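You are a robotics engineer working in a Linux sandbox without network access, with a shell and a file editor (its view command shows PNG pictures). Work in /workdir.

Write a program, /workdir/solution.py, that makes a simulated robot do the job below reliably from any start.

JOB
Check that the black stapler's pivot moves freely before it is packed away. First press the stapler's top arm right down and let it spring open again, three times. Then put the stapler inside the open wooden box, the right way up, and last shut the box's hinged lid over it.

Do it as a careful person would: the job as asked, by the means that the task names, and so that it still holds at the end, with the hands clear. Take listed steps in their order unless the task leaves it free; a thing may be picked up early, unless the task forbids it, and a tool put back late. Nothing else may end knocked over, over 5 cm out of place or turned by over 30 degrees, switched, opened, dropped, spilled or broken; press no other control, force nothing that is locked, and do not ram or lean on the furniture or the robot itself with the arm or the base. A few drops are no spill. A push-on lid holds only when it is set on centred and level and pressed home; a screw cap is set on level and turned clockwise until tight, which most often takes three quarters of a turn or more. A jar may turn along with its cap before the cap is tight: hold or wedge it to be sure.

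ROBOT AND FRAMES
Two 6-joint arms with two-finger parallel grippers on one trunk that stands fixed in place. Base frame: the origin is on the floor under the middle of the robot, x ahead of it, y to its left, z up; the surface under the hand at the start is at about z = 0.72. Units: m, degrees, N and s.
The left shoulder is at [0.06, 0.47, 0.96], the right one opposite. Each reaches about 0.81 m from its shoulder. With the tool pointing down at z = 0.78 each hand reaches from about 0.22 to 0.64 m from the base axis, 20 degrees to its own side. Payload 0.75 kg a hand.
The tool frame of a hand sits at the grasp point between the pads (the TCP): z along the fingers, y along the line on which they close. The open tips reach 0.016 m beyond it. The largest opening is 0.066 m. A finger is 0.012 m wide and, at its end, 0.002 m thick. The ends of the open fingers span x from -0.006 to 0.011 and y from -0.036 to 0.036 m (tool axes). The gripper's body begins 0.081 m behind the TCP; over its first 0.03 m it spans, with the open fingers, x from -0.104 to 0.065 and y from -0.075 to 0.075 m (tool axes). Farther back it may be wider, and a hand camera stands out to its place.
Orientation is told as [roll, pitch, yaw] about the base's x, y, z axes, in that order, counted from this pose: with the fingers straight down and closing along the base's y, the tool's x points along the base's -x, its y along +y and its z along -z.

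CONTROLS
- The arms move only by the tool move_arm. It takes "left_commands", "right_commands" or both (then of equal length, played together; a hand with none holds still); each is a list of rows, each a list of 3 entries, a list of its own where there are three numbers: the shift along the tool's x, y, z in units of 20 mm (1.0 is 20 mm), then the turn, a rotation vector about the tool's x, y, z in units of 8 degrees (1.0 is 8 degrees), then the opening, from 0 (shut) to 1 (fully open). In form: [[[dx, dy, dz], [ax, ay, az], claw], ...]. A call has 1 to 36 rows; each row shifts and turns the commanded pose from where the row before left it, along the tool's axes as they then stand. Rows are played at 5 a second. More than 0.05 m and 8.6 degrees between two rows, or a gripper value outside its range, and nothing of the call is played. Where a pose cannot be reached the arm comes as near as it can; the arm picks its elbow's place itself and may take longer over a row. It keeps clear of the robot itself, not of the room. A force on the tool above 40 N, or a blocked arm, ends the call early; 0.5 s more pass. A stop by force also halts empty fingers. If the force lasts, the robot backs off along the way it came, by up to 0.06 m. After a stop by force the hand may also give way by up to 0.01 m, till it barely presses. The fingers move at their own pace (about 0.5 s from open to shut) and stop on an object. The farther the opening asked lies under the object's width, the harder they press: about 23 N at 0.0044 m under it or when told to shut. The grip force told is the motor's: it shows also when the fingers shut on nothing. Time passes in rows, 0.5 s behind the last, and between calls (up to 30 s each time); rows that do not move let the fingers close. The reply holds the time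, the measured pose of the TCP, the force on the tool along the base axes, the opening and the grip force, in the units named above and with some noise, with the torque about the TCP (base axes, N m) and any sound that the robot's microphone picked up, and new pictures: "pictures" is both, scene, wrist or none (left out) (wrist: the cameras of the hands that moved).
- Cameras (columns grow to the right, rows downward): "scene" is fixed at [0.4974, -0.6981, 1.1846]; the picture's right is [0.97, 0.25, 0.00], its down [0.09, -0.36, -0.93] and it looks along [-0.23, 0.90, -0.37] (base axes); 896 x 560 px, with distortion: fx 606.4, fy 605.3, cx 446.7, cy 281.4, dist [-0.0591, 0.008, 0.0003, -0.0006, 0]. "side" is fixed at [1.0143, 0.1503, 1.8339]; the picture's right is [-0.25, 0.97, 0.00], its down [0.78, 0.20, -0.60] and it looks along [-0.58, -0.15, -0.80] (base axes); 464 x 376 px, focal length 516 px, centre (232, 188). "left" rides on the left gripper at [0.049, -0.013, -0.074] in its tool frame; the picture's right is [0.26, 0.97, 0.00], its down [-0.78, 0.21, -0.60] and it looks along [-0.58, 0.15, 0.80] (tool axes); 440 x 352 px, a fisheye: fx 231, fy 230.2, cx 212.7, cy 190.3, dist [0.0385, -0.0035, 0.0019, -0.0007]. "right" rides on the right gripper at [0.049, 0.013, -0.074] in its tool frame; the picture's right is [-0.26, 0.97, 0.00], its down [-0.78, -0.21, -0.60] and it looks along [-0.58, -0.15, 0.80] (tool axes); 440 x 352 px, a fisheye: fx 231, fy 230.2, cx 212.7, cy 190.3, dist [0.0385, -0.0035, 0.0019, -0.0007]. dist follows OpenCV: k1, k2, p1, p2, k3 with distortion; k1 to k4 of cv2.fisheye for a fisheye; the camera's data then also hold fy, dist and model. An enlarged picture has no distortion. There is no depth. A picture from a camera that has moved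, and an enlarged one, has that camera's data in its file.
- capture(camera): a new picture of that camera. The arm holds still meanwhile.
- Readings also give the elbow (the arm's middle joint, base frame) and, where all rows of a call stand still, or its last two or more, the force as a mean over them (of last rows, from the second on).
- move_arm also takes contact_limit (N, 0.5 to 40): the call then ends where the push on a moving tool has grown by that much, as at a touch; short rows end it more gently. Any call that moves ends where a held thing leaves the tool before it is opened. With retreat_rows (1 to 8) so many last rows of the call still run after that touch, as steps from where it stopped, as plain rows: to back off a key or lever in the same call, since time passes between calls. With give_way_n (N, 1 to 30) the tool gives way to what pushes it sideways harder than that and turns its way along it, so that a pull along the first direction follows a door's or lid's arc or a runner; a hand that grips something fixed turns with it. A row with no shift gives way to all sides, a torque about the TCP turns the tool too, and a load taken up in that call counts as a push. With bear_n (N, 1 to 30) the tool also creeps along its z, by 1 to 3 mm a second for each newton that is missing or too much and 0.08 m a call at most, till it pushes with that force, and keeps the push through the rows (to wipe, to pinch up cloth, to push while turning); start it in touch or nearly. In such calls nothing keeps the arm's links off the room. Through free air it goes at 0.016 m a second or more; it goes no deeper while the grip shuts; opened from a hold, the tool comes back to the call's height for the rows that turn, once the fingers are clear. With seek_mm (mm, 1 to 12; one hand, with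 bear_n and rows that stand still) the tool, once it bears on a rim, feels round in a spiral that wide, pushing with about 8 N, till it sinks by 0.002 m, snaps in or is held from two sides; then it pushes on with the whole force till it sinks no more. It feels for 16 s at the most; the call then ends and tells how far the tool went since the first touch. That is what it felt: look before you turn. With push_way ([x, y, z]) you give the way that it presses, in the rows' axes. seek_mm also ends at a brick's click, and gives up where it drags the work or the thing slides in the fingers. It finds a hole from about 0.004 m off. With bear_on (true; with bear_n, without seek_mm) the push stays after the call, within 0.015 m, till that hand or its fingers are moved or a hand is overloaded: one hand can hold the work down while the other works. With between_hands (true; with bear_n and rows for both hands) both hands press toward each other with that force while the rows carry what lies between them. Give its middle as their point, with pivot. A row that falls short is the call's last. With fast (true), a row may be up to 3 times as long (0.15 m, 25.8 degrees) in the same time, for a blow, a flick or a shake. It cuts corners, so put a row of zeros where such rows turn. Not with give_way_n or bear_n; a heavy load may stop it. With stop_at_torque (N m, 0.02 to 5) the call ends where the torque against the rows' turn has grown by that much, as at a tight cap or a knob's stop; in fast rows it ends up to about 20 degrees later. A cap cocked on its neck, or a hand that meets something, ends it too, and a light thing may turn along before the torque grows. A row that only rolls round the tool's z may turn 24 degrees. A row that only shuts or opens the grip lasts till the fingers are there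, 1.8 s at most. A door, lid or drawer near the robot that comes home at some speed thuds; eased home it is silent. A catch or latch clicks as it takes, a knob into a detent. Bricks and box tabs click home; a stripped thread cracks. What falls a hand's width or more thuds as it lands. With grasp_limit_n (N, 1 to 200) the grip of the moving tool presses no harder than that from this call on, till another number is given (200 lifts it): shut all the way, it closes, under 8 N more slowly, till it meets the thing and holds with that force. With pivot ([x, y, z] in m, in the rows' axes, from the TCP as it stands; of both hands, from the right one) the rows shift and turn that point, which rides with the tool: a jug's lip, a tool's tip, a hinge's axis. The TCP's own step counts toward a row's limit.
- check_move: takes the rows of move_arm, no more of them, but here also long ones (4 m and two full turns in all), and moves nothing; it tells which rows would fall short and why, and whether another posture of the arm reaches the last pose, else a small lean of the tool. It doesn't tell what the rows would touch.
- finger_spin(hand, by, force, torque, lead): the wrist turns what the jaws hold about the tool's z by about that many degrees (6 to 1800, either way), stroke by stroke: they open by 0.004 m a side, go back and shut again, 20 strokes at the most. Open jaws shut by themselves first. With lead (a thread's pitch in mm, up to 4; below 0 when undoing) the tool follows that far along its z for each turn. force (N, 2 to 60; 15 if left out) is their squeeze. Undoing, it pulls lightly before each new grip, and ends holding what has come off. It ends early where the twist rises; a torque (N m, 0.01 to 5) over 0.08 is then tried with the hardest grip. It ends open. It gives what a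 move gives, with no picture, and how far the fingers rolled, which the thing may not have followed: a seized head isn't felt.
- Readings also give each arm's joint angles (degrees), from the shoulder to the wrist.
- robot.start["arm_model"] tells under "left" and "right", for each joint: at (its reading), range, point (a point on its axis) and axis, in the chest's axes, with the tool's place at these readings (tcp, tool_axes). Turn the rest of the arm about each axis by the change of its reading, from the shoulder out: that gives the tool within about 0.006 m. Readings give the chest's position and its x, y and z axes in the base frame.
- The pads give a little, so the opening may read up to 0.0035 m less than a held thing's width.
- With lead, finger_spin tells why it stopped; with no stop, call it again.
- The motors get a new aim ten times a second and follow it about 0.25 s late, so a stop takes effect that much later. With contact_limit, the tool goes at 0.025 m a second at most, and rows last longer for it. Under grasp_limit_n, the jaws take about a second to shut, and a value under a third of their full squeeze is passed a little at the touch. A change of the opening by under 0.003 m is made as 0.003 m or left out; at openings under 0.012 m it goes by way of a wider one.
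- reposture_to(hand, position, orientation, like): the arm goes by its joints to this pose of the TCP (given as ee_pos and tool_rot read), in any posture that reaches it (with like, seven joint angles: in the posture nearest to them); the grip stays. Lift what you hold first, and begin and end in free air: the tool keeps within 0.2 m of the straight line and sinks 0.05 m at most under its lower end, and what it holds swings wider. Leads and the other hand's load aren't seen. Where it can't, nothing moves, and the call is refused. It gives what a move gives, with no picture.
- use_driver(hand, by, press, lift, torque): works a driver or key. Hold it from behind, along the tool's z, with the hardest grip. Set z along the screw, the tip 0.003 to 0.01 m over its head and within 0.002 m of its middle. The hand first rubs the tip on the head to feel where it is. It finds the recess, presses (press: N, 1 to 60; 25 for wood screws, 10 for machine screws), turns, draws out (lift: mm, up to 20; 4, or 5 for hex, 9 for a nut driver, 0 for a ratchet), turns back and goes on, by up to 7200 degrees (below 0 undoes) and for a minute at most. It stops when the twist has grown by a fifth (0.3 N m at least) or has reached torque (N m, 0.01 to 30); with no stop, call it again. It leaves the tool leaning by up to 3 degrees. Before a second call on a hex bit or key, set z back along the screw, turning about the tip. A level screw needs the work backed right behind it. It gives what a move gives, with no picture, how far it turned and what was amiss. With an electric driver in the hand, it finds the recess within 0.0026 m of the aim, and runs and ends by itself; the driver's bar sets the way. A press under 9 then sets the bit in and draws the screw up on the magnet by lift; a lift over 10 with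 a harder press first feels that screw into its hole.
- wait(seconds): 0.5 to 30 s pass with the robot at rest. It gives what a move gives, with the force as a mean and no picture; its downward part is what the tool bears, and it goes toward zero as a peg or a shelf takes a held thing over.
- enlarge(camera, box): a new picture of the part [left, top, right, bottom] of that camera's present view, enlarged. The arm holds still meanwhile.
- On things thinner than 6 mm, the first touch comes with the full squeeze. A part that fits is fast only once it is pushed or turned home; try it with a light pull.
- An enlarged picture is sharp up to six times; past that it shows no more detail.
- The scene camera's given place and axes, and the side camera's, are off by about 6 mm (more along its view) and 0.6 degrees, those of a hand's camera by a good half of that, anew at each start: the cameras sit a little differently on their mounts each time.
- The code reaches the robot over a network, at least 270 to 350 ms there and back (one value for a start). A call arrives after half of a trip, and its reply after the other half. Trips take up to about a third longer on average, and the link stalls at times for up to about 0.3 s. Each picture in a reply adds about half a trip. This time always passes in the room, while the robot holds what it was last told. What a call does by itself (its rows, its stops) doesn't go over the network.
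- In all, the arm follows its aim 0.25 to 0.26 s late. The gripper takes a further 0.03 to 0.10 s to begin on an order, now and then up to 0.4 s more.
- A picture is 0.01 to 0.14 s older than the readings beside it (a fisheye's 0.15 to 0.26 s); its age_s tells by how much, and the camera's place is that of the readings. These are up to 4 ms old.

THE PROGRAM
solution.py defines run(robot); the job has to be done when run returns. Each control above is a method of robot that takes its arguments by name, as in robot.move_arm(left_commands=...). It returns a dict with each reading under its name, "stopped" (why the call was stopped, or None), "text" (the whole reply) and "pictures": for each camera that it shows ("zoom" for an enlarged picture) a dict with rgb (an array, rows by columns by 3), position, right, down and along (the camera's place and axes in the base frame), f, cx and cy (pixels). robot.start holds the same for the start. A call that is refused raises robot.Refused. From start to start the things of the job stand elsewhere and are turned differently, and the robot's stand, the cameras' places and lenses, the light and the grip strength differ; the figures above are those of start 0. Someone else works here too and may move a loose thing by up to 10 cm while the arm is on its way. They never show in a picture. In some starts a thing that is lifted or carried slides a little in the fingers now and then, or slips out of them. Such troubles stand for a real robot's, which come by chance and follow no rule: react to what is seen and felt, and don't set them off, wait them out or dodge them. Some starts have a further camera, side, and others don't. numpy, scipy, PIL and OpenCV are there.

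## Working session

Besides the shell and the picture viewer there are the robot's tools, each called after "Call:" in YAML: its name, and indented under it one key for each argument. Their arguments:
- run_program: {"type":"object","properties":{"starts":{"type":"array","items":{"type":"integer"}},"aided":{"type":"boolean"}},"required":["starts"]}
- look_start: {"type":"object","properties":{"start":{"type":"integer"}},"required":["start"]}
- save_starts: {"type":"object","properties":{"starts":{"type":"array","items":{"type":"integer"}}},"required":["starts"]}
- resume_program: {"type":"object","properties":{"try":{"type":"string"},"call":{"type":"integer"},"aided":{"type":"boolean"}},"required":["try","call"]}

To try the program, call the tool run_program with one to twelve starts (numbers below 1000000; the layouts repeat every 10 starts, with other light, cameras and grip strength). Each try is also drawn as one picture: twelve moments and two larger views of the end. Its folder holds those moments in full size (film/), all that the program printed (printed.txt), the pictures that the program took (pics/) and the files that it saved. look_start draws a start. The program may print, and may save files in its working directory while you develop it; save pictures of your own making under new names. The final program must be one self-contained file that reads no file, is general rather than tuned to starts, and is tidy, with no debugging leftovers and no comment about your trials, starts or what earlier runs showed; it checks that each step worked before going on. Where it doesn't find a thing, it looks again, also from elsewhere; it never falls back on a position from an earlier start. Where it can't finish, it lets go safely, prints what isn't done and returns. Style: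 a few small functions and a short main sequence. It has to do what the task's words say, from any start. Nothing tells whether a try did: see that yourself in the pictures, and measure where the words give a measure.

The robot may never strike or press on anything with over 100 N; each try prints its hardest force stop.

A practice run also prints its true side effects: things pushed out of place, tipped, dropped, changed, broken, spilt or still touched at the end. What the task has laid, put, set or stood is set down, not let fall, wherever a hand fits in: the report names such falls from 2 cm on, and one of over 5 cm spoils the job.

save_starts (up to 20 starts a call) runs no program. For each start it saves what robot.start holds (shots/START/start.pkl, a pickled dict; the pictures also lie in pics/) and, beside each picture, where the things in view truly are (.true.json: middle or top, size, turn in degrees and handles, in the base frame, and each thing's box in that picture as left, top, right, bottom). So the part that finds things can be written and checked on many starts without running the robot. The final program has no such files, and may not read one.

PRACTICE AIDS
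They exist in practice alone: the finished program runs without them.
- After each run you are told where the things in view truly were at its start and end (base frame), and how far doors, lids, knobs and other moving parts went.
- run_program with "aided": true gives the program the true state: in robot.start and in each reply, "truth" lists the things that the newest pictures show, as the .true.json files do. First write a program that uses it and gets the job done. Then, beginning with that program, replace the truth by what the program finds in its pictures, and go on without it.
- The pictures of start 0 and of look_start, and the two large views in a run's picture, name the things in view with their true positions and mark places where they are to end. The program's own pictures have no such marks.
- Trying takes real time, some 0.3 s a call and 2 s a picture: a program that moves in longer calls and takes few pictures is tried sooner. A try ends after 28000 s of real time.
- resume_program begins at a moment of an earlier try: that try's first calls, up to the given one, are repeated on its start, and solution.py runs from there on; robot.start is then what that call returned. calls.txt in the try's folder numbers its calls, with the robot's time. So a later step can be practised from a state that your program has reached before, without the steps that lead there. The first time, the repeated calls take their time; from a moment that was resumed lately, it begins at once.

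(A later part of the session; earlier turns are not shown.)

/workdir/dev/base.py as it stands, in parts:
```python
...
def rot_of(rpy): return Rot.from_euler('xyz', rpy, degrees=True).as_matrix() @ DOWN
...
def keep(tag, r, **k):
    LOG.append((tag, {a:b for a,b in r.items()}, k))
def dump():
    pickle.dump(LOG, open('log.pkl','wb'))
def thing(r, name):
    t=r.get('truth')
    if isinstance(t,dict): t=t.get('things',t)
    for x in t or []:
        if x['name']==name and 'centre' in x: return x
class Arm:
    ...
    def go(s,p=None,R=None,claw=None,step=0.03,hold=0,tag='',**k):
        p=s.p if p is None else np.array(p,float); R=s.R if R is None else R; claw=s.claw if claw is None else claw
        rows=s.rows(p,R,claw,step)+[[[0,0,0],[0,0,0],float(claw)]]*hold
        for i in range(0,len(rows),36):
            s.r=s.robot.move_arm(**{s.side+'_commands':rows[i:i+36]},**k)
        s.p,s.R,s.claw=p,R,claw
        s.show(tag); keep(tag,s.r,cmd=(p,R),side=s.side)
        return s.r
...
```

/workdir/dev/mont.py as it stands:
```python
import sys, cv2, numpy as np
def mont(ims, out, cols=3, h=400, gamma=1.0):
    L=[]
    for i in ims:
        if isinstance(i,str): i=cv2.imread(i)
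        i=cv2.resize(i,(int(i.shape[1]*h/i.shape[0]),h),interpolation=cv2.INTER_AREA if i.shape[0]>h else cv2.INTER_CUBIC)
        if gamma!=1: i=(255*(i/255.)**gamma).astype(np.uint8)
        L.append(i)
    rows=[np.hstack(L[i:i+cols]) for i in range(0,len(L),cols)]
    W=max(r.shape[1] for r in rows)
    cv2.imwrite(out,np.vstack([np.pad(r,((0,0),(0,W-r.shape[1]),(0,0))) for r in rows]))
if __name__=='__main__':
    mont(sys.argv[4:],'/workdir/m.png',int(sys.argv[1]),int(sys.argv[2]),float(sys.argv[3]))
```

View /workdir/m.png

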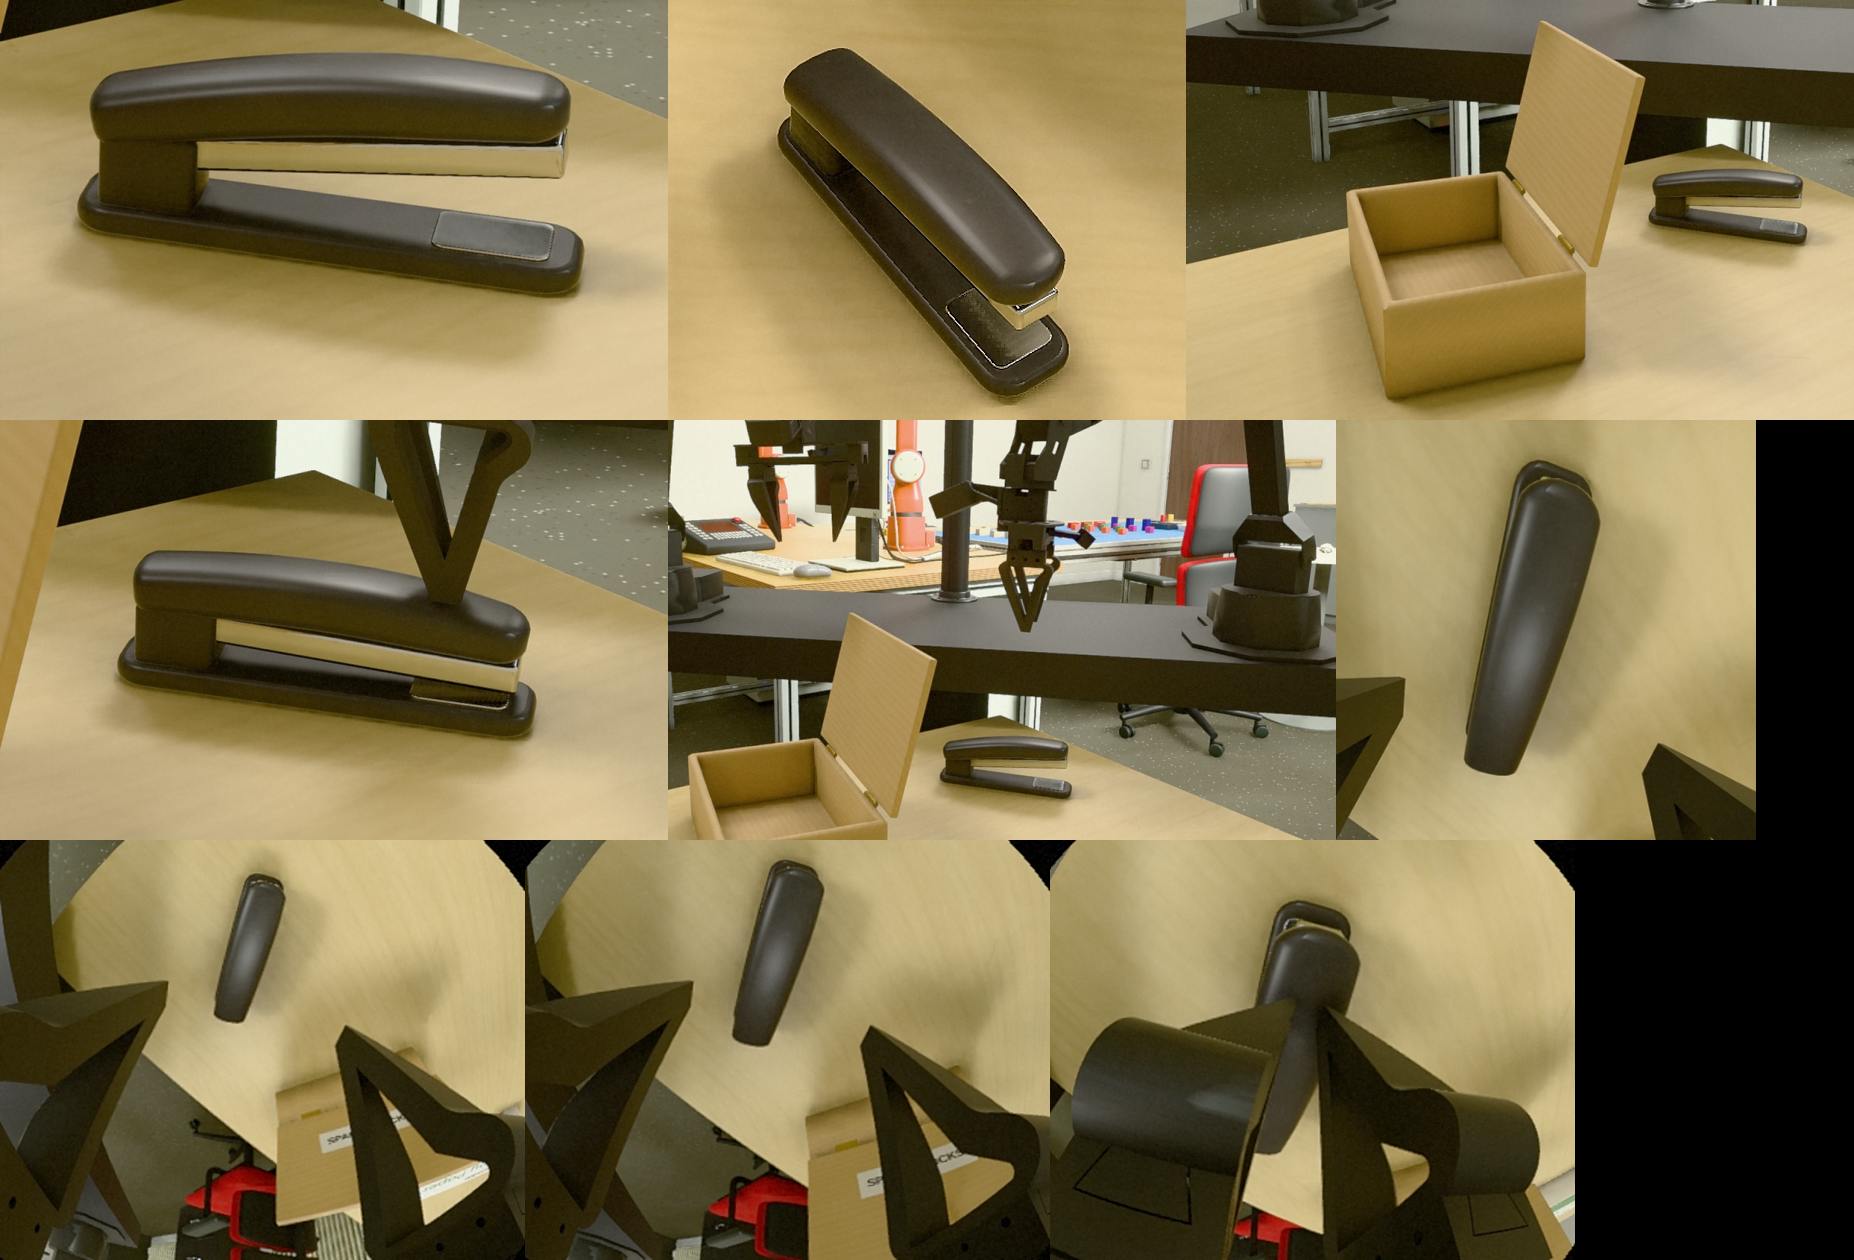

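```bash
cd /workdir && cat >> dev/base.py <<'E'
def proj(c,P):
    d=np.asarray(P,float)-c['position']
    x,y,z=d@c['right'],d@c['down'],d@c['along']
    if c.get('model')=='fisheye':
        r=np.hypot(x,y)+1e-12; t=np.arctan2(r,z); k=c['dist']
        s=t*(1+k[0]*t**2+k[1]*t**4+k[2]*t**6+k[3]*t**8)/r
        u,v=x*s,y*s
    else:
        u,v=x/z,y/z
        if c.get('model')=='radial':
            k=c['dist']; r2=u*u+v*v; s=1+k[0]*r2+k[1]*r2**2+k[4]*r2**3
            u,v=u*s+2*k[2]*u*v+k[3]*(r2+2*u*u), v*s+k[2]*(r2+2*v*v)+2*k[3]*u*v
    return np.stack([c['cx']+c['f']*u,c['cy']+c.get('fy',c['f'])*v],-1)
def zoom(robot,cam,P,rad,tag,c=None):
    c=c or robot.start['pictures'][cam]
    u=proj(c,P); h=rad*c['f']/np.linalg.norm(np.array(P)-c['position']); H,W=c['rgb'].shape[:2]
    b=[int(max(0,u[0]-h)),int(max(0,u[1]-h)),int(min(W,u[0]+h)),int(min(H,u[1]+h))]
    if b[2]-b[0]<20 or b[3]-b[1]<20: return
    r=robot.enlarge(camera=cam,box=b); keep(tag,r); return r
E
cat > dev/e2.py <<'E'
def run(robot):
    a=Arm(robot,'right'); l=Arm(robot,'left')
    keep('start',robot.start)
    l.go([0.3,0.75,1.1])
    cam=robot.start['pictures']['scene']['position']
    for yaw in (0,90,-90):
        for claw in (1,0):
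            if yaw==-90 and claw==0: continue
            a.go([0.48,-0.3,1.03],rot_of([0,0,yaw]),claw=claw,hold=3,tag='pose')
            zoom(robot,'scene',a.p+[0,0,0.11],0.16,'grip')
    a.go([0.44,-0.2,1.0],rot_of([0,0,0]),claw=0)
    a.go([0.43,-0.2,0.915],tag='behind')
    zoom(robot,'scene',[0.34,-0.2,0.85],0.15,'lid')
    piv=np.array([0.361,-0.2,0.788])
    for ang in list(range(104,40,-6)):
        t=np.radians(ang); u=np.array([-np.cos(t),0,np.sin(t)]); v=np.array([np.sin(t),0,np.cos(t)])
        tip=piv+0.115*u+0.016*v
        r=a.go(tip+[0,0,0.016],tag=f'a{ang}',step=0.005,pictures='scene')
        n=thing(r,'block box lid')['now']; print('   lid',n, [l for l in r['text'].split('\n') if 'sound' in l or 'heard' in l])
        if n<5: print(r['text']); break
    zoom(robot,'scene',[0.3,-0.2,0.80],0.12,'lid')
    zoom(robot,'side',[0.3,-0.25,0.80],0.14,'lid')
    a.go(a.p+[0,0,0.1],pictures='both')
    dump()
E
cat dev/base.py dev/e2.py > solution.py
```

```text
(no output)
```

Call:
run_program:
  starts: [2]
  aided: true

```text
start 2: the program ran to its end; ended at 41 s after 23 calls; force stops 0; side effects: none; picture: runs/003_start2/film.png
truly, at the start (base frame, m): stapler arm middle [0.274, -0.085, 0.761], turned to -0.0 degrees (shut 0.0, open 9.0); stapler middle [0.275, -0.085, 0.736], turned -166.0 degrees; block box top [0.291, -0.251, 0.726], turned 178.0 degrees; block box lid middle [0.383, -0.254, 0.858], turned to 104.0 degrees (shut 0.0, open 104.0); block box middle [0.291, -0.251, 0.754], turned 178.0 degrees; USB cable connector middle [0.166, -0.58, 0.723], turned 0.0 degrees; USB cable middle [0.16, -0.59, 0.722]; ream of paper middle [0.47, -0.68, 0.746], turned 170.0 degrees
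truly, at the end (base frame, m): stapler arm middle [0.274, -0.085, 0.761], turned to -0.0 degrees (shut 0.0, open 9.0); stapler middle [0.275, -0.085, 0.736], turned -166.0 degrees; block box lid middle [0.289, -0.251, 0.792], turned to -0.0 degrees (shut 0.0, open 104.0); block box middle [0.291, -0.251, 0.754], turned 178.0 degrees; eraser middle [0.55, -0.018, 0.726], turned -180.0 degrees
truly, parts that move: stapler arm turns from 0 (shut) to 9 (open) degrees: -0 at the start, -0 to -0 on the way, -0 at the end; block box lid turns from 0 (shut) to 104 (open) degrees: 104 at the start, -0 to 104 on the way, -0 at the end
] F [-9.5, -4.2, -2.2] w 0.0659 0.1 
pose t=8.1 cmd [ 0.48 -0.3   1.03] [0. 0. 0.] err [-1.7 -0.6  1.8] [-0.1, 0.3, 0.1] F [-17.0, -7.4, -7.1] w 0.0 25.7 
pose t=12.4 cmd [ 0.48 -0.3   1.03] [ 0.  0. 90.] err [ 0.2 -0.3  0.2] [0.1, 0.3, 90.0] F [-2.3, -1.7, 2.3] w 0.0659 0.1 
pose t=14.9 cmd [ 0.48 -0.3   1.03] [ 0.  0. 90.] err [ 0.5 -0.1 -0.1] [0.0, 0.2, 90.0] F [-1.1, -1.9, 2.6] w 0.0 25.6 
pose t=21.7 cmd [ 0.48 -0.3   1.03] [  0.   0. -90.] err [ 0.6  0.4 -1.5] [-0.1, -0.2, -89.6] F [-2.6, -0.9, -0.5] w 0.0658 0.0 
 t=25.5 cmd [ 0.44 -0.2   1.  ] [0. 0. 0.] err [-0.5 -2.  -0.7] [-0.4, 0.1, -0.3] F [-16.7, -11.9, -5.4] w 0.0 23.9 
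behind t=26.9 cmd [ 0.43  -0.2    0.915] [0. 0. 0.] err [2.6 0.1 5.1] [0.0, -0.6, 0.1] F [3.8, 1.5, 5.4] w 0.0 23.8 
a104 t=29.4 cmd [ 0.4043 -0.2     0.9117] [0. 0. 0.] err [  1.5  -1.7 -11.9] [-1.3, 1.1, 0.1] F [17.2, 12.1, -1.4] w 0.0 23.8 
   lid 97.3 []
a98 t=31.0 cmd [ 0.3928 -0.2     0.9157] [0. 0. 0.] err [  1.4  -1.4 -11.5] [-1.3, 1.0, 0.1] F [16.2, 11.7, -0.7] w 0.0 24.1 
   lid 92.9 []
a92 t=32.6 cmd [ 0.381  -0.2     0.9184] [0. 0. 0.] err [  1.1  -2.7 -10.9] [-1.3, 1.0, 0.1] F [15.5, 11.6, -0.5] w 0.0 23.6 
   lid 88.4 []
a86 t=34.2 cmd [ 0.3689 -0.2     0.9198] [0. 0. 0.] err [  2.9  -2.2 -10.3] [-1.3, 0.9, 0.1] F [15.2, 12.9, -0.2] w 0.0 23.7 
   lid 84.6 []
a80 t=35.8 cmd [ 0.3568 -0.2     0.92  ] [0. 0. 0.] err [ 2.9 -2.2 -9.4] [-1.4, 1.0, 0.0] F [15.4, 11.4, -1.2] w 0.0 23.9 
   lid 80.0 []
a74 t=37.4 cmd [ 0.3447 -0.2     0.919 ] [0. 0. 0.] err [  3.1  -2.1 -10. ] [-1.5, 1.0, 0.1] F [14.5, 12.5, 0.0] w 0.0 24.2 
   lid 0.3 ['heard: thud']
clock: 37.4
left_ee_pos: [0.3, 0.7502, 1.1021]
left_tool_rot: [-0.6, 0.1, 0.1]
left_ft_force: [-1.6, -2.2, -1.0]
left_wrist_torque: [0.07, 0.02, 0.03]
left_grip_width: 0.0659
left_grasp_force: 0.0
left_joint angles: [-49.6, 2.8, 0.0, 78.6, 0.3, 99.2, -49.5]
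left_elbow: [0.108, 0.5259, 1.257]
right_ee_pos: [0.3478, -0.2021, 0.909]
right_tool_rot: [-1.5, 1.0, 0.1]
right_ft_force: [14.5, 12.5, 0.0]
right_wrist_torque: [-0.27, 0.33, 0.0]
right_grip_width: 0.0
right_grasp_force: 24.2
right_joint angles: [43.1, 13.6, 0.0, 101.8, -0.4, 66.4, 43.2]
right_elbow: [0.1539, -0.382, 1.238]
right joints allow a turn about the tool's z of: [130.0, -210.0]
chest position: [0.0, 0.0001, 0.9599]
chest axes: [[1.0, 0.0, 0.0], [0.0, 1.0, 0.0], [0.0, 0.0, 1.0]]
heard: thud
 t=40.2 cmd [ 0.3447 -0.2     1.019 ] [0. 0. 0.] err [  0.8  -3.  -16.8] [-1.8, 1.2, 0.0] F [0.3, -0.8, -9.0] w 0.0 23.6
```

```bash
cd /workdir; P=runs/003_start2/pics; ls $P/*zoom.png; python3 dev/mont.py 4 480 0.55 $P/*zoom.png
```

```text
runs/003_start2/pics/004_zoom.png
runs/003_start2/pics/006_zoom.png
runs/003_start2/pics/009_zoom.png
runs/003_start2/pics/011_zoom.png
runs/003_start2/pics/014_zoom.png
runs/003_start2/pics/018_zoom.png
runs/003_start2/pics/025_zoom.png
runs/003_start2/pics/026_zoom.png
```

View /workdir/m.png

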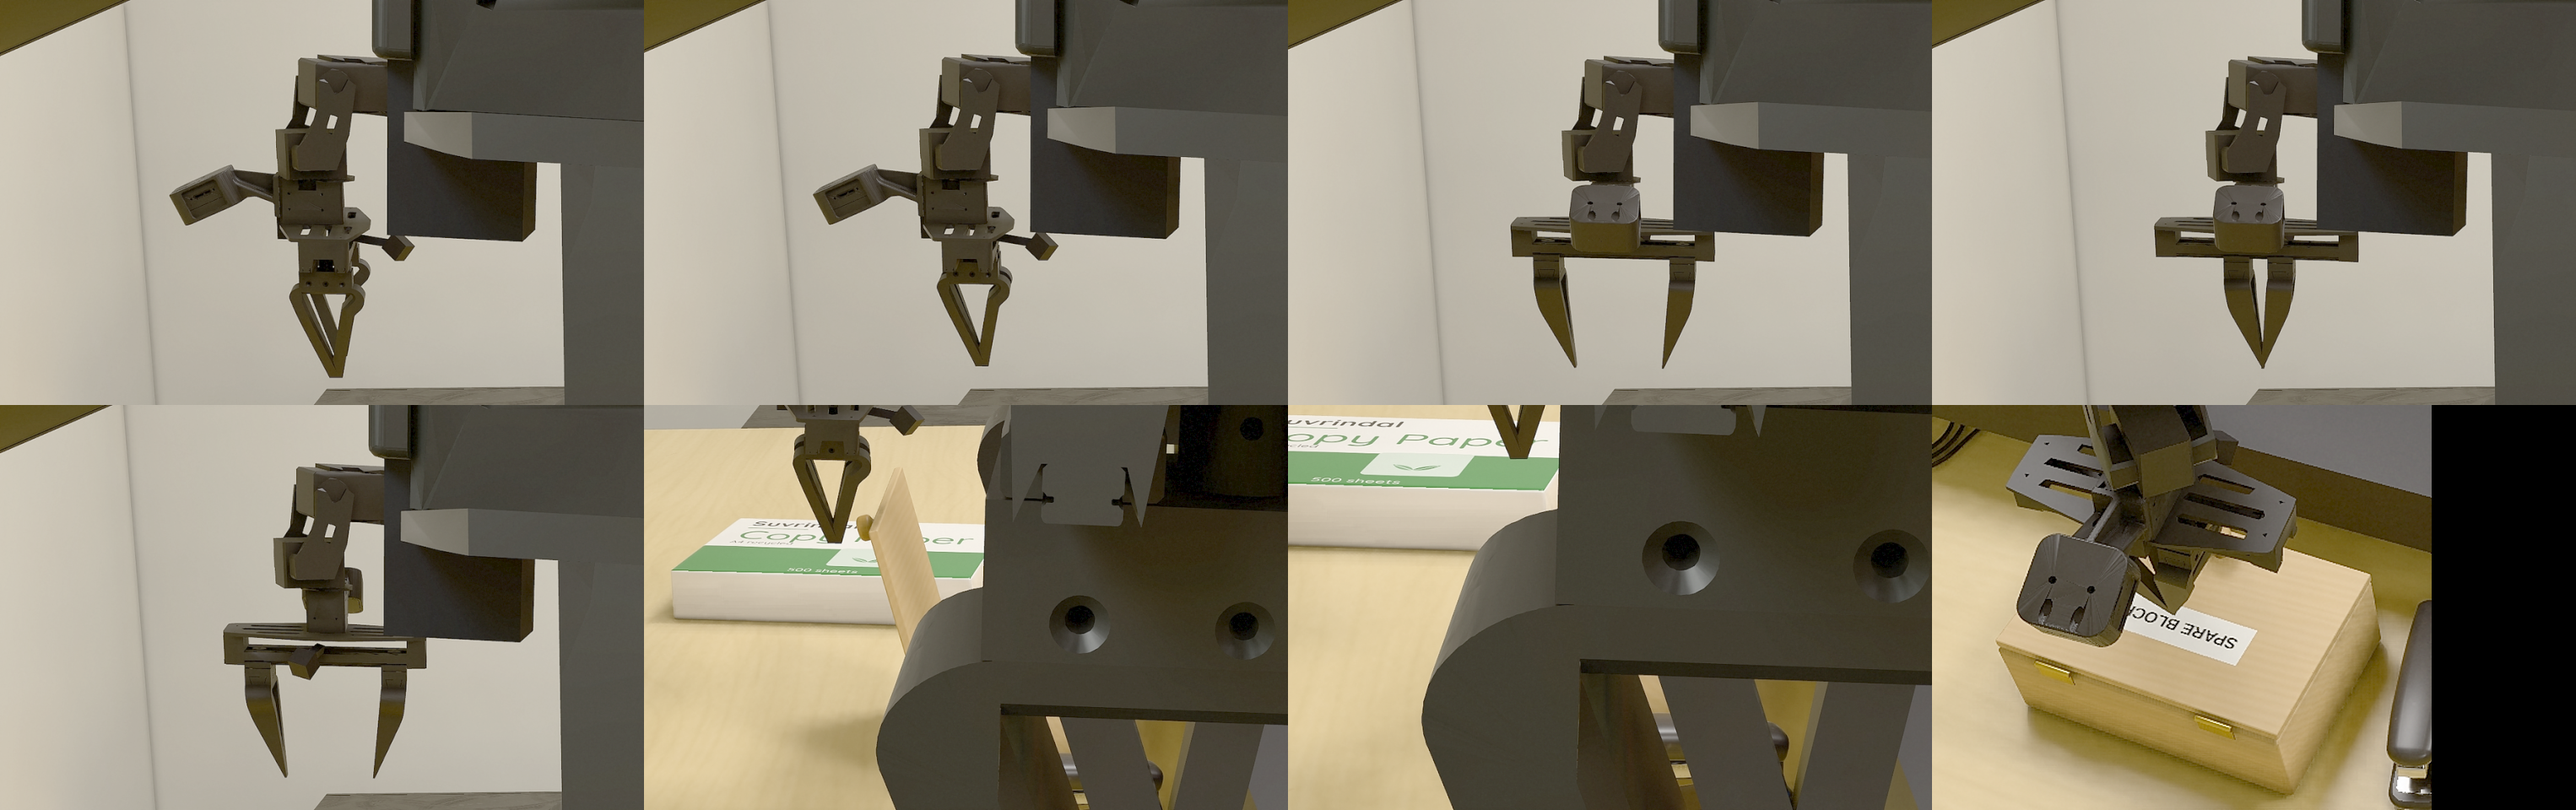

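```bash
cd /workdir && cat > dev/e3.py <<'E'
def run(robot):
    keep('start',robot.start)
    st=thing(robot.start,'stapler'); bx=thing(robot.start,'block box')
    for cam in ('scene','side'):
        zoom(robot,cam,np.array(st['centre'])+[0,0,.012],0.095,'zs_'+cam)
        zoom(robot,cam,np.array(bx['centre'])+[0,0,.06],0.19,'zb_'+cam)
    arms={s:Arm(robot,s) for s in ('left','right')}
    rng=np.random.default_rng(int(robot.start['left_ee_pos'][0]*1e4))
    for s,sg in (('left',1),('right',-1)):
        a=arms[s]; o=arms['right' if sg>0 else 'left']
        o.go([0.33,-sg*0.55,1.08],rot_of([0,0,0]),step=.045)
        sh=np.array([0.06,0.47*sg,0.96])
        for k in range(5):
            tg=np.array((bx if k<3 else st)['centre']); d=tg[:2]-sh[:2]; dist=np.linalg.norm(d); d/=dist
            head=np.degrees(np.arctan2(d[1],d[0]))
            if k>=3 and dist>0.6: continue
            tilt=[0,25,10,0,10][k]; roll=[0,0,rng.choice([-70,70]),0,rng.choice([-90,90])][k]
            R=Rot.from_euler('z',head,degrees=True).as_matrix()@rot_of([0,-tilt,0])@Rot.from_euler('z',roll,degrees=True).as_matrix()
            rr=min(dist-(0.1 if k<2 else 0),0.54+0.2*np.sin(np.radians(tilt)))
            a.go(np.r_[sh[:2]+d*rr,1.0],R,step=.045,hold=3,pictures='wrist',tag=f'w{k}')
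        a.go([0.33,sg*0.55,1.08],rot_of([0,0,0]),step=.045)
    dump()
E
cat dev/base.py dev/e3.py > solution.py
```

```text
(no output)
```

Call:
run_program:
  starts: [0,1,2,3,5,8]
  aided: true

```text
start 0: the program ran to its end; ended at 41 s after 16 calls; force stops 0; side effects: none; picture: runs/004_start0/film.png
truly, at the start (base frame, m): stapler arm middle [0.323, 0.076, 0.761], turned to -0.0 degrees (shut 0.0, open 9.0); stapler middle [0.322, 0.076, 0.736], turned 26.0 degrees; block box top [0.52, -0.011, 0.726], turned -67.0 degrees; block box lid middle [0.485, 0.073, 0.858], turned to 104.0 degrees (shut 0.0, open 104.0); eraser middle [0.432, 0.291, 0.726], turned -135.0 degrees; block box middle [0.52, -0.011, 0.754], turned -67.0 degrees
truly, at the end (base frame, m): stapler arm middle [0.323, 0.076, 0.761], turned to -0.0 degrees (shut 0.0, open 9.0); stapler middle [0.322, 0.076, 0.736], turned 26.0 degrees; block box top [0.52, -0.011, 0.726], turned -67.0 degrees; block box lid middle [0.485, 0.073, 0.858], turned to 104.0 degrees (shut 0.0, open 104.0); USB cable connector middle [0.487, -0.336, 0.723], turned -135.0 degrees
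truly, parts that move: stapler arm turns from 0 (shut) to 9 (open) degrees: -0 at the start, -0 to -0 on the way, -0 at the end; block box lid turns from 0 (shut) to 104 (open) degrees: 104 at the start, 104 to 104 on the way, 104 at the end
 t=5.1 cmd [ 0.33 -0.55  1.08] [0. 0. 0.] err [-2.   1.9 -4.7] [1.1, 0.4, -0.1] F [-9.7, 2.7, -7.5] w 0.066 0.0 
w0 t=7.9 cmd [0.4332 0.0797 1.    ] [  0.    0.  -46.3] err [-0.1 -0.1  3.9] [0.1, -0.2, -46.2] F [-19.2, 19.8, -8.4] w 0.066 0.0 
w1 t=10.3 cmd [0.4509 0.0613 1.    ] [  0.  -25.  -46.3] err [  0.4  -0.1 -14.9] [0.3, -23.2, -46.3] F [16.9, -17.5, 3.7] w 0.066 0.0 
w2 t=14.1 cmd [0.4572 0.0546 1.    ] [   9.4   -3.4 -116.6] err [-0.  -0.5  2.5] [9.6, -3.3, -116.4] F [-7.7, 7.5, -2.9] w 0.066 0.0 
w3 t=17.5 cmd [0.322 0.076 1.   ] [  0.    0.  -56.4] err [  3.1  -2.  -12.6] [0.7, 1.4, -56.6] F [11.8, -18.6, 1.6] w 0.066 0.2 
w4 t=21.8 cmd [0.322 0.076 1.   ] [  10.    -0.  -146.4] err [  0.4  -1.6 -10.9] [8.5, 0.5, -146.3] F [9.8, -16.8, 2.8] w 0.066 0.0 
 t=26.9 cmd [0.33 0.55 1.08] [0. 0. 0.] err [-4.8 -1.1 -1.9] [-0.7, -0.4, -0.5] F [-10.5, -3.6, -7.9] w 0.066 0.0 
 t=28.0 cmd [0.33 0.55 1.08] [0. 0. 0.] err [-4.9 -0.7 -1.7] [-0.6, -0.4, -0.1] F [-8.8, -3.1, -6.8] w 0.066 0.1 
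w0 t=31.6 cmd [ 0.4423 -0.0886  1.    ] [ 0.   0.  44.9] err [ 1.2 -2.   7. ] [0.3, -0.5, 44.4] F [-21.0, -22.0, -9.8] w 0.066 0.1 
w1 t=34.2 cmd [ 0.4492 -0.0816  1.    ] [  0.  -25.   44.9] err [  2.2   0.3 -11.9] [0.1, -23.3, 44.7] F [16.4, 15.0, 2.6] w 0.066 0.0 
w2 t=37.8 cmd [ 0.4668 -0.064   1.    ] [  9.4  -3.4 -25.3] err [-1.8 -0.4  1.8] [9.5, -3.4, -25.2] F [-21.3, -21.1, -9.9] w 0.066 0.0 
 t=41.2 cmd [ 0.33 -0.55  1.08] [0. 0. 0.] err [  1.7   2.4 -11.9] [1.4, 1.3, 0.0] F [-0.2, 0.0, -8.2] w 0.066 0.1

start 1: the program ran to its end; ended at 38 s after 16 calls; force stops 0; side effects: none; picture: runs/004_start1/film.png
truly, at the start (base frame, m): stapler arm middle [0.288, 0.262, 0.761], turned to -0.0 degrees (shut 0.0, open 9.0); stapler middle [0.286, 0.261, 0.736], turned 29.0 degrees; block box top [0.489, 0.098, 0.726], turned 178.0 degrees; block box lid middle [0.581, 0.095, 0.858], turned to 104.0 degrees (shut 0.0, open 104.0); block box middle [0.489, 0.098, 0.754], turned 178.0 degrees; USB cable connector middle [0.452, -0.301, 0.723], turned -135.0 degrees; USB cable connector middle [0.528, -0.293, 0.723], turned 45.0 degrees; USB cable middle [0.53, -0.304, 0.722]; eraser middle [0.352, 0.426, 0.726], turned -135.0 degrees
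truly, at the end (base frame, m): stapler arm middle [0.288, 0.262, 0.761], turned to -0.0 degrees (shut 0.0, open 9.0); stapler middle [0.286, 0.261, 0.736], turned 29.0 degrees; block box top [0.489, 0.098, 0.726], turned 178.0 degrees; block box lid middle [0.581, 0.095, 0.858], turned to 104.0 degrees (shut 0.0, open 104.0); eraser middle [0.352, 0.426, 0.726], turned -135.0 degrees; USB cable connector middle [0.452, -0.301, 0.723], turned -135.0 degrees
truly, parts that move: stapler arm turns from 0 (shut) to 9 (open) degrees: -0 at the start, -0 to -0 on the way, -0 at the end; block box lid turns from 0 (shut) to 104 (open) degrees: 104 at the start, 104 to 104 on the way, 104 at the end
 t=5.0 cmd [ 0.33 -0.55  1.08] [0. 0. 0.] err [-2.4  2.4 -2.3] [1.2, -0.1, 0.1] F [-10.6, 4.1, -9.4] w 0.0661 0.0 
w0 t=7.6 cmd [0.4134 0.1635 1.    ] [  0.    0.  -40.9] err [-1.8  2.6  1.2] [0.2, 0.2, -40.6] F [-12.7, 10.2, -4.1] w 0.0661 0.1 
w1 t=10.0 cmd [0.4134 0.1635 1.    ] [  0.  -25.  -40.9] err [  1.6   0.1 -10. ] [0.0, -23.7, -40.9] F [13.5, -9.6, 1.9] w 0.0661 0.1 
w2 t=13.6 cmd [0.489 0.098 1.   ] [   9.4   -3.4 -111.2] err [1.8 1.6 0.2] [9.1, -3.3, -110.7] F [-20.5, 18.3, -9.0] w 0.0661 0.2 
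w3 t=17.1 cmd [0.286 0.261 1.   ] [  0.    0.  -42.8] err [ 2.9 -3.  -2.7] [0.2, 0.5, -43.1] F [10.3, -8.3, 1.1] w 0.0661 0.0 
w4 t=21.3 cmd [0.286 0.261 1.   ] [-10.    0.   47.2] err [ 1.1 -1.3 -3. ] [-9.4, -0.1, 47.0] F [6.2, -4.7, -0.2] w 0.0661 0.0 
 t=23.9 cmd [0.33 0.55 1.08] [0. 0. 0.] err [-1.3 -2.1 -0.1] [-0.8, -0.2, 0.0] F [-8.7, -2.7, -8.3] w 0.0661 0.0 
 t=24.9 cmd [0.33 0.55 1.08] [0. 0. 0.] err [-0.9 -1.7  0.2] [-0.7, -0.2, -0.1] F [-9.5, -4.1, -7.7] w 0.0661 0.0 
w0 t=28.7 cmd [ 0.3855 -0.0391  1.    ] [ 0.   0.  52.9] err [1.5 0.5 6.4] [0.2, -0.4, 52.7] F [-20.0, -28.9, -12.7] w 0.0661 0.2 
w1 t=31.1 cmd [0.4287 0.0182 1.    ] [ -0.  -25.   52.9] err [  0.7   2.  -16.2] [0.1, -23.2, 52.7] F [21.9, 26.9, 6.7] w 0.0661 0.1 
w2 t=34.6 cmd [ 0.4064 -0.0114  1.    ] [  9.4  -3.4 -17.3] err [-1.5  1.3  4.6] [9.6, -3.5, -17.0] F [-21.1, -26.6, -11.2] w 0.0661 0.1 
 t=38.2 cmd [ 0.33 -0.55  1.08] [0. 0. 0.] err [-1.4  0.7 -8.1] [1.8, 0.8, -0.1] F [-4.5, 2.2, -9.3] w 0.0661 0.0

start 2: the program ran to its end; ended at 47 s after 18 calls; force stops 0; side effects: none; picture: runs/004_start2/film.png
truly, at the start (base frame, m): stapler arm middle [0.274, -0.085, 0.761], turned to -0.0 degrees (shut 0.0, open 9.0); stapler middle [0.275, -0.085, 0.736], turned -166.0 degrees; block box top [0.291, -0.251, 0.726], turned 178.0 degrees; block box lid middle [0.383, -0.254, 0.858], turned to 104.0 degrees (shut 0.0, open 104.0); block box middle [0.291, -0.251, 0.754], turned 178.0 degrees; USB cable connector middle [0.166, -0.58, 0.723], turned 0.0 degrees; USB cable middle [0.16, -0.59, 0.722]; ream of paper middle [0.47, -0.68, 0.746], turned 170.0 degrees
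truly, at the end (base frame, m): stapler arm middle [0.274, -0.085, 0.761], turned to -0.0 degrees (shut 0.0, open 9.0); stapler middle [0.275, -0.085, 0.736], turned -166.0 degrees; block box top [0.291, -0.251, 0.726], turned 178.0 degrees; block box lid middle [0.383, -0.254, 0.858], turned to 104.0 degrees (shut 0.0, open 104.0); ream of paper middle [0.47, -0.68, 0.746], turned 170.0 degrees; USB cable connector middle [0.166, -0.58, 0.723], turned 0.0 degrees; USB cable middle [0.16, -0.59, 0.722]
truly, parts that move: stapler arm turns from 0 (shut) to 9 (open) degrees: -0 at the start, -0 to -0 on the way, -0 at the end; block box lid turns from 0 (shut) to 104 (open) degrees: 104 at the start, 104 to 104 on the way, 104 at the end
 t=3.2 cmd [ 0.33 -0.55  1.08] [0. 0. 0.] err [-1.9  4.1 -7.2] [0.3, 0.8, -0.1] F [-3.2, 1.6, -9.4] w 0.0659 0.1 
w0 t=7.3 cmd [ 0.2248 -0.0443  1.    ] [  0.    0.  -72.2] err [ 1.   0.9 -4.6] [0.8, 0.7, -72.0] F [-9.1, 27.8, -10.6] w 0.0659 0.0 
w1 t=9.7 cmd [ 0.2505 -0.1247  1.    ] [ -0.  -25.  -72.2] err [  0.7   0.2 -10.1] [0.9, -23.5, -72.4] F [0.3, 3.4, 0.6] w 0.0659 0.0 
w2 t=13.3 cmd [ 0.2354 -0.0773  1.    ] [-9.4 -3.4 -2. ] err [  0.1  -0.2 -11.3] [-8.1, -4.0, -2.2] F [-1.2, 2.0, -0.7] w 0.0659 0.0 
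w3 t=16.7 cmd [ 0.2551 -0.0335  1.    ] [  0.    0.  -68.8] err [-0.4 -1.5 -4.9] [0.6, 0.5, -68.7] F [-5.2, 11.8, -2.9] w 0.0659 0.1 
w4 t=20.9 cmd [ 0.2676 -0.0659  1.    ] [  10.     0.  -158.8] err [  0.9   1.1 -12.8] [8.3, 0.9, -158.6] F [-6.6, 14.6, -5.5] w 0.0659 0.1 
 t=26.3 cmd [0.33 0.55 1.08] [0. 0. 0.] err [-1.2 -1.  -0.5] [-0.1, -0.2, -0.6] F [-10.0, -2.7, -8.3] w 0.0659 0.1 
 t=27.3 cmd [0.33 0.55 1.08] [0. 0. 0.] err [-0.8 -0.3  0.3] [-0.1, -0.2, -0.4] F [-9.6, -4.7, -8.0] w 0.0659 0.0 
w0 t=29.9 cmd [ 0.2184 -0.3198  1.    ] [ 0.   0.  43.5] err [1.1 0.  4.8] [-0.5, -0.4, 43.4] F [1.3, 0.1, 8.0] w 0.0659 0.0 
w1 t=32.3 cmd [ 0.2184 -0.3198  1.    ] [  0.  -25.   43.5] err [ 0.6  0.4 -0.8] [-0.5, -24.5, 43.5] F [6.8, 7.8, 6.3] w 0.0659 0.1 
w2 t=35.9 cmd [ 0.291 -0.251  1.   ] [ -9.4  -3.4 113.8] err [-0.4 -3.3 -1.2] [-9.3, -3.2, 113.3] F [-8.4, -9.8, -7.2] w 0.0659 0.2 
w3 t=39.1 cmd [ 0.275 -0.085  1.   ] [ 0.   0.  60.8] err [ 2.3 -2.2 -3.6] [-1.0, 0.5, 61.1] F [-8.6, -17.8, -8.6] w 0.0659 0.0 
w4 t=43.2 cmd [ 0.275 -0.085  1.   ] [ 10.    0.  -29.2] err [  0.9   0.3 -13.5] [8.0, -0.6, -28.8] F [8.2, 15.3, 1.9] w 0.0659 0.1 
 t=46.5 cmd [ 0.33 -0.55  1.08] [0. 0. 0.] err [0.1 2.8 1.3] [0.0, -0.5, 0.3] F [-11.7, 3.4, -9.7] w 0.0659 0.0

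start 3: the program ran to its end; ended at 40 s after 16 calls; force stops 0; side effects: none; picture: runs/004_start3/film.png
truly, at the start (base frame, m): stapler arm middle [0.29, 0.184, 0.761], turned to -0.0 degrees (shut 0.0, open 9.0); stapler middle [0.289, 0.183, 0.736], turned 32.0 degrees; block box top [0.601, 0.086, 0.726], turned -104.0 degrees; block box lid middle [0.623, 0.176, 0.858], turned to 104.0 degrees (shut 0.0, open 104.0); eraser middle [0.448, 0.378, 0.726], turned -135.0 degrees; block box middle [0.601, 0.086, 0.754], turned -104.0 degrees; USB cable connector middle [0.452, -0.301, 0.723], turned -135.0 degrees; USB cable connector middle [0.528, -0.293, 0.723], turned 45.0 degrees; USB cable middle [0.53, -0.304, 0.722]
truly, at the end (base frame, m): stapler arm middle [0.29, 0.184, 0.761], turned to -0.0 degrees (shut 0.0, open 9.0); stapler middle [0.289, 0.183, 0.736], turned 32.0 degrees; block box top [0.601, 0.086, 0.726], turned -104.0 degrees; block box lid middle [0.623, 0.176, 0.858], turned to 104.0 degrees (shut 0.0, open 104.0); eraser middle [0.448, 0.378, 0.726], turned -135.0 degrees; USB cable connector middle [0.452, -0.301, 0.723], turned -135.0 degrees
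truly, parts that move: stapler arm turns from 0 (shut) to 9 (open) degrees: -0 at the start, -0 to -0 on the way, -0 at the end; block box lid turns from 0 (shut) to 104 (open) degrees: 104 at the start, 104 to 104 on the way, 104 at the end
 t=5.1 cmd [ 0.33 -0.55  1.08] [0. 0. 0.] err [-3.3 -0.3 -1.5] [1.0, -0.2, 0.1] F [-10.5, 3.0, -9.0] w 0.066 0.1 
w0 t=7.6 cmd [0.5003 0.1574 1.    ] [  0.    0.  -35.4] err [-1.   2.7  1.8] [0.1, -0.2, -35.1] F [-23.3, 17.0, -10.3] w 0.066 0.0 
w1 t=10.0 cmd [0.5195 0.1439 1.    ] [ -0.  -25.  -35.4] err [  1.8   1.  -17.8] [0.3, -22.8, -35.4] F [20.9, -13.5, 2.2] w 0.066 0.0 
w2 t=13.7 cmd [0.5287 0.1373 1.    ] [-9.4 -3.4 34.9] err [-0.6 -0.3  2.3] [-9.1, -3.7, 34.6] F [-24.0, 17.2, -10.1] w 0.066 0.0 
w3 t=17.6 cmd [0.289 0.183 1.   ] [  0.    0.  -51.4] err [ 2.3 -1.  -7.7] [0.3, 1.1, -51.2] F [10.0, -12.0, 0.4] w 0.066 0.1 
w4 t=21.8 cmd [0.289 0.183 1.   ] [-10.    0.   38.6] err [ 1.3 -0.7 -6.3] [-8.6, -0.3, 38.8] F [10.1, -12.0, 2.1] w 0.066 0.2 
 t=24.7 cmd [0.33 0.55 1.08] [0. 0. 0.] err [-0.4  1.7  3.3] [-0.6, -0.3, 0.0] F [-8.5, -3.9, -8.6] w 0.066 0.1 
 t=25.7 cmd [0.33 0.55 1.08] [0. 0. 0.] err [-0.1  2.3  3.7] [-0.4, -0.3, -0.1] F [-10.1, -3.2, -8.3] w 0.066 0.0 
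w0 t=29.4 cmd [ 0.4366 -0.083   1.    ] [ 0.   0.  45.8] err [-0.6 -0.8  6. ] [0.4, -0.4, 45.8] F [-21.1, -22.5, -10.1] w 0.066 0.1 
w1 t=31.9 cmd [ 0.4955 -0.0224  1.    ] [ -0.  -25.   45.8] err [-0.5 -0.6 -3.6] [0.3, -24.5, 45.7] F [-3.5, -4.2, -3.0] w 0.066 0.1 
w2 t=35.4 cmd [ 0.4608 -0.0581  1.    ] [ -9.4  -3.4 116.1] err [ 1.  -1.1  4. ] [-9.5, -4.0, 115.8] F [-10.6, -10.0, -4.7] w 0.066 0.0 
 t=39.6 cmd [ 0.33 -0.55  1.08] [0. 0. 0.] err [ 0.5  0.4 -8.5] [1.6, 0.6, 0.6] F [-2.2, 0.8, -8.2] w 0.066 0.1

start 5: the program ran to its end; ended at 39 s after 16 calls; force stops 0; side effects: none; picture: runs/004_start5/film.png
truly, at the start (base frame, m): stapler arm middle [0.316, 0.185, 0.761], turned to -0.0 degrees (shut 0.0, open 9.0); stapler middle [0.317, 0.186, 0.736], turned -136.0 degrees; block box top [0.482, -0.061, 0.726], turned -117.0 degrees; block box lid middle [0.524, 0.021, 0.858], turned to 104.0 degrees (shut 0.0, open 104.0); eraser middle [0.441, 0.229, 0.726], turned -135.0 degrees; block box middle [0.482, -0.061, 0.754], turned -117.0 degrees
truly, at the end (base frame, m): stapler arm middle [0.316, 0.185, 0.761], turned to -0.0 degrees (shut 0.0, open 9.0); stapler middle [0.317, 0.186, 0.736], turned -136.0 degrees; block box top [0.482, -0.061, 0.726], turned -117.0 degrees; block box lid middle [0.524, 0.021, 0.858], turned to 104.0 degrees (shut 0.0, open 104.0)
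truly, parts that move: stapler arm turns from 0 (shut) to 9 (open) degrees: -0 at the start, -0 to -0 on the way, -0 at the end; block box lid turns from 0 (shut) to 104 (open) degrees: 104 at the start, 104 to 104 on the way, 104 at the end
 t=4.7 cmd [ 0.33 -0.55  1.08] [0. 0. 0.] err [-3.7  2.1 -3.7] [1.1, 0.2, 0.1] F [-11.6, 2.6, -9.1] w 0.0661 0.0 
w0 t=7.5 cmd [0.396  0.0472 1.    ] [  0.    0.  -51.5] err [1.1 1.7 3.8] [0.2, -0.2, -51.2] F [-18.7, 22.8, -9.9] w 0.0661 0.0 
w1 t=9.9 cmd [0.4198 0.0173 1.    ] [  0.  -25.  -51.5] err [  1.8   0.1 -18.4] [0.4, -22.8, -51.4] F [17.0, -20.4, 3.2] w 0.0661 0.1 
w2 t=13.4 cmd [0.4176 0.0201 1.    ] [   9.4   -3.4 -121.8] err [1.3 0.9 2.7] [9.7, -3.4, -121.5] F [-17.5, 23.8, -8.9] w 0.0661 0.1 
w3 t=17.0 cmd [0.317 0.186 1.   ] [  0.    0.  -47.9] err [-0.2 -1.4 -6.9] [0.2, 1.2, -48.2] F [11.2, -13.9, 2.4] w 0.0661 0.0 
w4 t=21.1 cmd [0.317 0.186 1.   ] [-10.    0.   42.1] err [ 2.1 -1.1 -5.2] [-9.0, -0.1, 42.2] F [11.9, -11.9, 2.9] w 0.0661 0.0 
 t=23.9 cmd [0.33 0.55 1.08] [0. 0. 0.] err [-2.7 -2.4 -1.1] [-0.9, -0.4, 0.2] F [-9.4, -2.7, -8.8] w 0.0661 0.1 
 t=24.9 cmd [0.33 0.55 1.08] [0. 0. 0.] err [-2.1 -0.9 -0.6] [-0.9, -0.4, 0.2] F [-10.1, -4.3, -7.4] w 0.0661 0.2 
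w0 t=28.3 cmd [ 0.4102 -0.1306  1.    ] [ 0.   0.  44.1] err [ 0.4 -0.2  2.2] [0.3, -0.1, 43.7] F [-15.4, -16.0, -8.2] w 0.0661 0.0 
w1 t=30.7 cmd [ 0.4102 -0.1306  1.    ] [ -0.  -25.   44.1] err [ 1.6  0.6 -8.6] [0.4, -24.0, 43.9] F [14.3, 12.4, 2.7] w 0.0661 0.1 
w2 t=34.2 cmd [ 0.4727 -0.07    1.    ] [ -9.4  -3.4 114.4] err [ 0.1 -1.4  2.4] [-9.3, -3.9, 113.9] F [-24.0, -23.0, -12.0] w 0.0661 0.1 
 t=38.4 cmd [ 0.33 -0.55  1.08] [0. 0. 0.] err [  0.6   1.2 -10.4] [1.7, 1.1, 0.8] F [-2.2, 0.5, -10.3] w 0.0661 0.2

start 8: the program ran to its end; ended at 42 s after 16 calls; force stops 0; side effects: none; picture: runs/004_start8/film.png
truly, at the start (base frame, m): stapler arm middle [0.298, 0.153, 0.761], turned to -0.0 degrees (shut 0.0, open 9.0); stapler middle [0.299, 0.153, 0.736], turned -174.0 degrees; block box top [0.478, 0.007, 0.726], turned -158.0 degrees; block box lid middle [0.563, 0.041, 0.858], turned to 104.0 degrees (shut 0.0, open 104.0); block box middle [0.478, 0.007, 0.754], turned -158.0 degrees; USB cable connector middle [0.523, -0.301, 0.723], turned -135.0 degrees; eraser middle [0.444, 0.404, 0.726], turned -135.0 degrees; USB cable connector middle [0.598, -0.293, 0.723], turned 45.0 degrees; USB cable middle [0.601, -0.304, 0.722]
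truly, at the end (base frame, m): stapler arm middle [0.298, 0.153, 0.761], turned to -0.0 degrees (shut 0.0, open 9.0); stapler middle [0.299, 0.153, 0.736], turned -174.0 degrees; block box top [0.478, 0.007, 0.726], turned -158.0 degrees; block box lid middle [0.563, 0.041, 0.858], turned to 104.0 degrees (shut 0.0, open 104.0); eraser middle [0.444, 0.404, 0.726], turned -135.0 degrees
truly, parts that move: stapler arm turns from 0 (shut) to 9 (open) degrees: -0 at the start, -0 to -0 on the way, -0 at the end; block box lid turns from 0 (shut) to 104 (open) degrees: 104 at the start, 104 to 104 on the way, 104 at the end
 t=5.0 cmd [ 0.33 -0.55  1.08] [0. 0. 0.] err [-3.9  2.5 -2.9] [0.9, -0.4, 0.1] F [-10.6, 3.2, -8.0] w 0.066 0.0 
w0 t=7.9 cmd [0.411  0.0812 1.    ] [  0.    0.  -47.9] err [-0.2  1.7  0.7] [0.0, -0.1, -47.6] F [-17.3, 19.0, -8.0] w 0.066 0.1 
w1 t=10.2 cmd [0.411  0.0812 1.    ] [ -0.  -25.  -47.9] err [  1.8  -0.1 -12.6] [0.3, -23.3, -47.9] F [15.3, -15.3, 3.4] w 0.066 0.0 
w2 t=13.8 cmd [0.4451 0.0434 1.    ] [-9.4 -3.4 22.4] err [-0.9 -0.3  0.3] [-9.3, -3.6, 21.9] F [-20.9, 22.8, -10.7] w 0.066 0.0 
w3 t=17.6 cmd [0.299 0.153 1.   ] [  0.   0. -53.] err [ 2.  -1.  -6.3] [0.0, 1.0, -52.5] F [11.3, -13.9, 2.2] w 0.066 0.1 
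w4 t=21.8 cmd [0.299 0.153 1.   ] [  10.    0. -143.] err [ 0.7 -1.8 -6.4] [8.8, 0.4, -142.7] F [9.3, -13.9, 3.0] w 0.066 0.1 
 t=26.9 cmd [0.33 0.55 1.08] [0. 0. 0.] err [-2.8 -0.4 -1.7] [-0.6, -0.2, -0.4] F [-9.7, -3.9, -9.6] w 0.066 0.0 
 t=28.0 cmd [0.33 0.55 1.08] [0. 0. 0.] err [-2.3  0.1 -1.5] [-0.6, -0.2, -0.2] F [-10.1, -3.4, -9.1] w 0.066 0.1 
w0 t=31.9 cmd [ 0.4121 -0.0682  1.    ] [ 0.   0.  48.8] err [ 2.2 -2.2  4.2] [0.2, -0.4, 48.6] F [-18.7, -21.9, -9.2] w 0.066 0.1 
w1 t=34.3 cmd [ 0.4121 -0.0682  1.    ] [  0.  -25.   48.8] err [  1.6  -0.3 -13.7] [0.0, -23.4, 48.7] F [13.9, 16.4, 2.6] w 0.066 0.1 
w2 t=37.9 cmd [ 0.4388 -0.0378  1.    ] [ -9.4  -3.4 119.1] err [ 0.4 -1.9  3.4] [-9.7, -3.7, 118.8] F [-19.3, -21.7, -9.5] w 0.066 0.1 
 t=42.1 cmd [ 0.33 -0.55  1.08] [0. 0. 0.] err [ 0.7  0.7 -8.4] [1.2, 0.7, 0.6] F [-2.2, -0.1, -7.9] w 0.066 0.2
```

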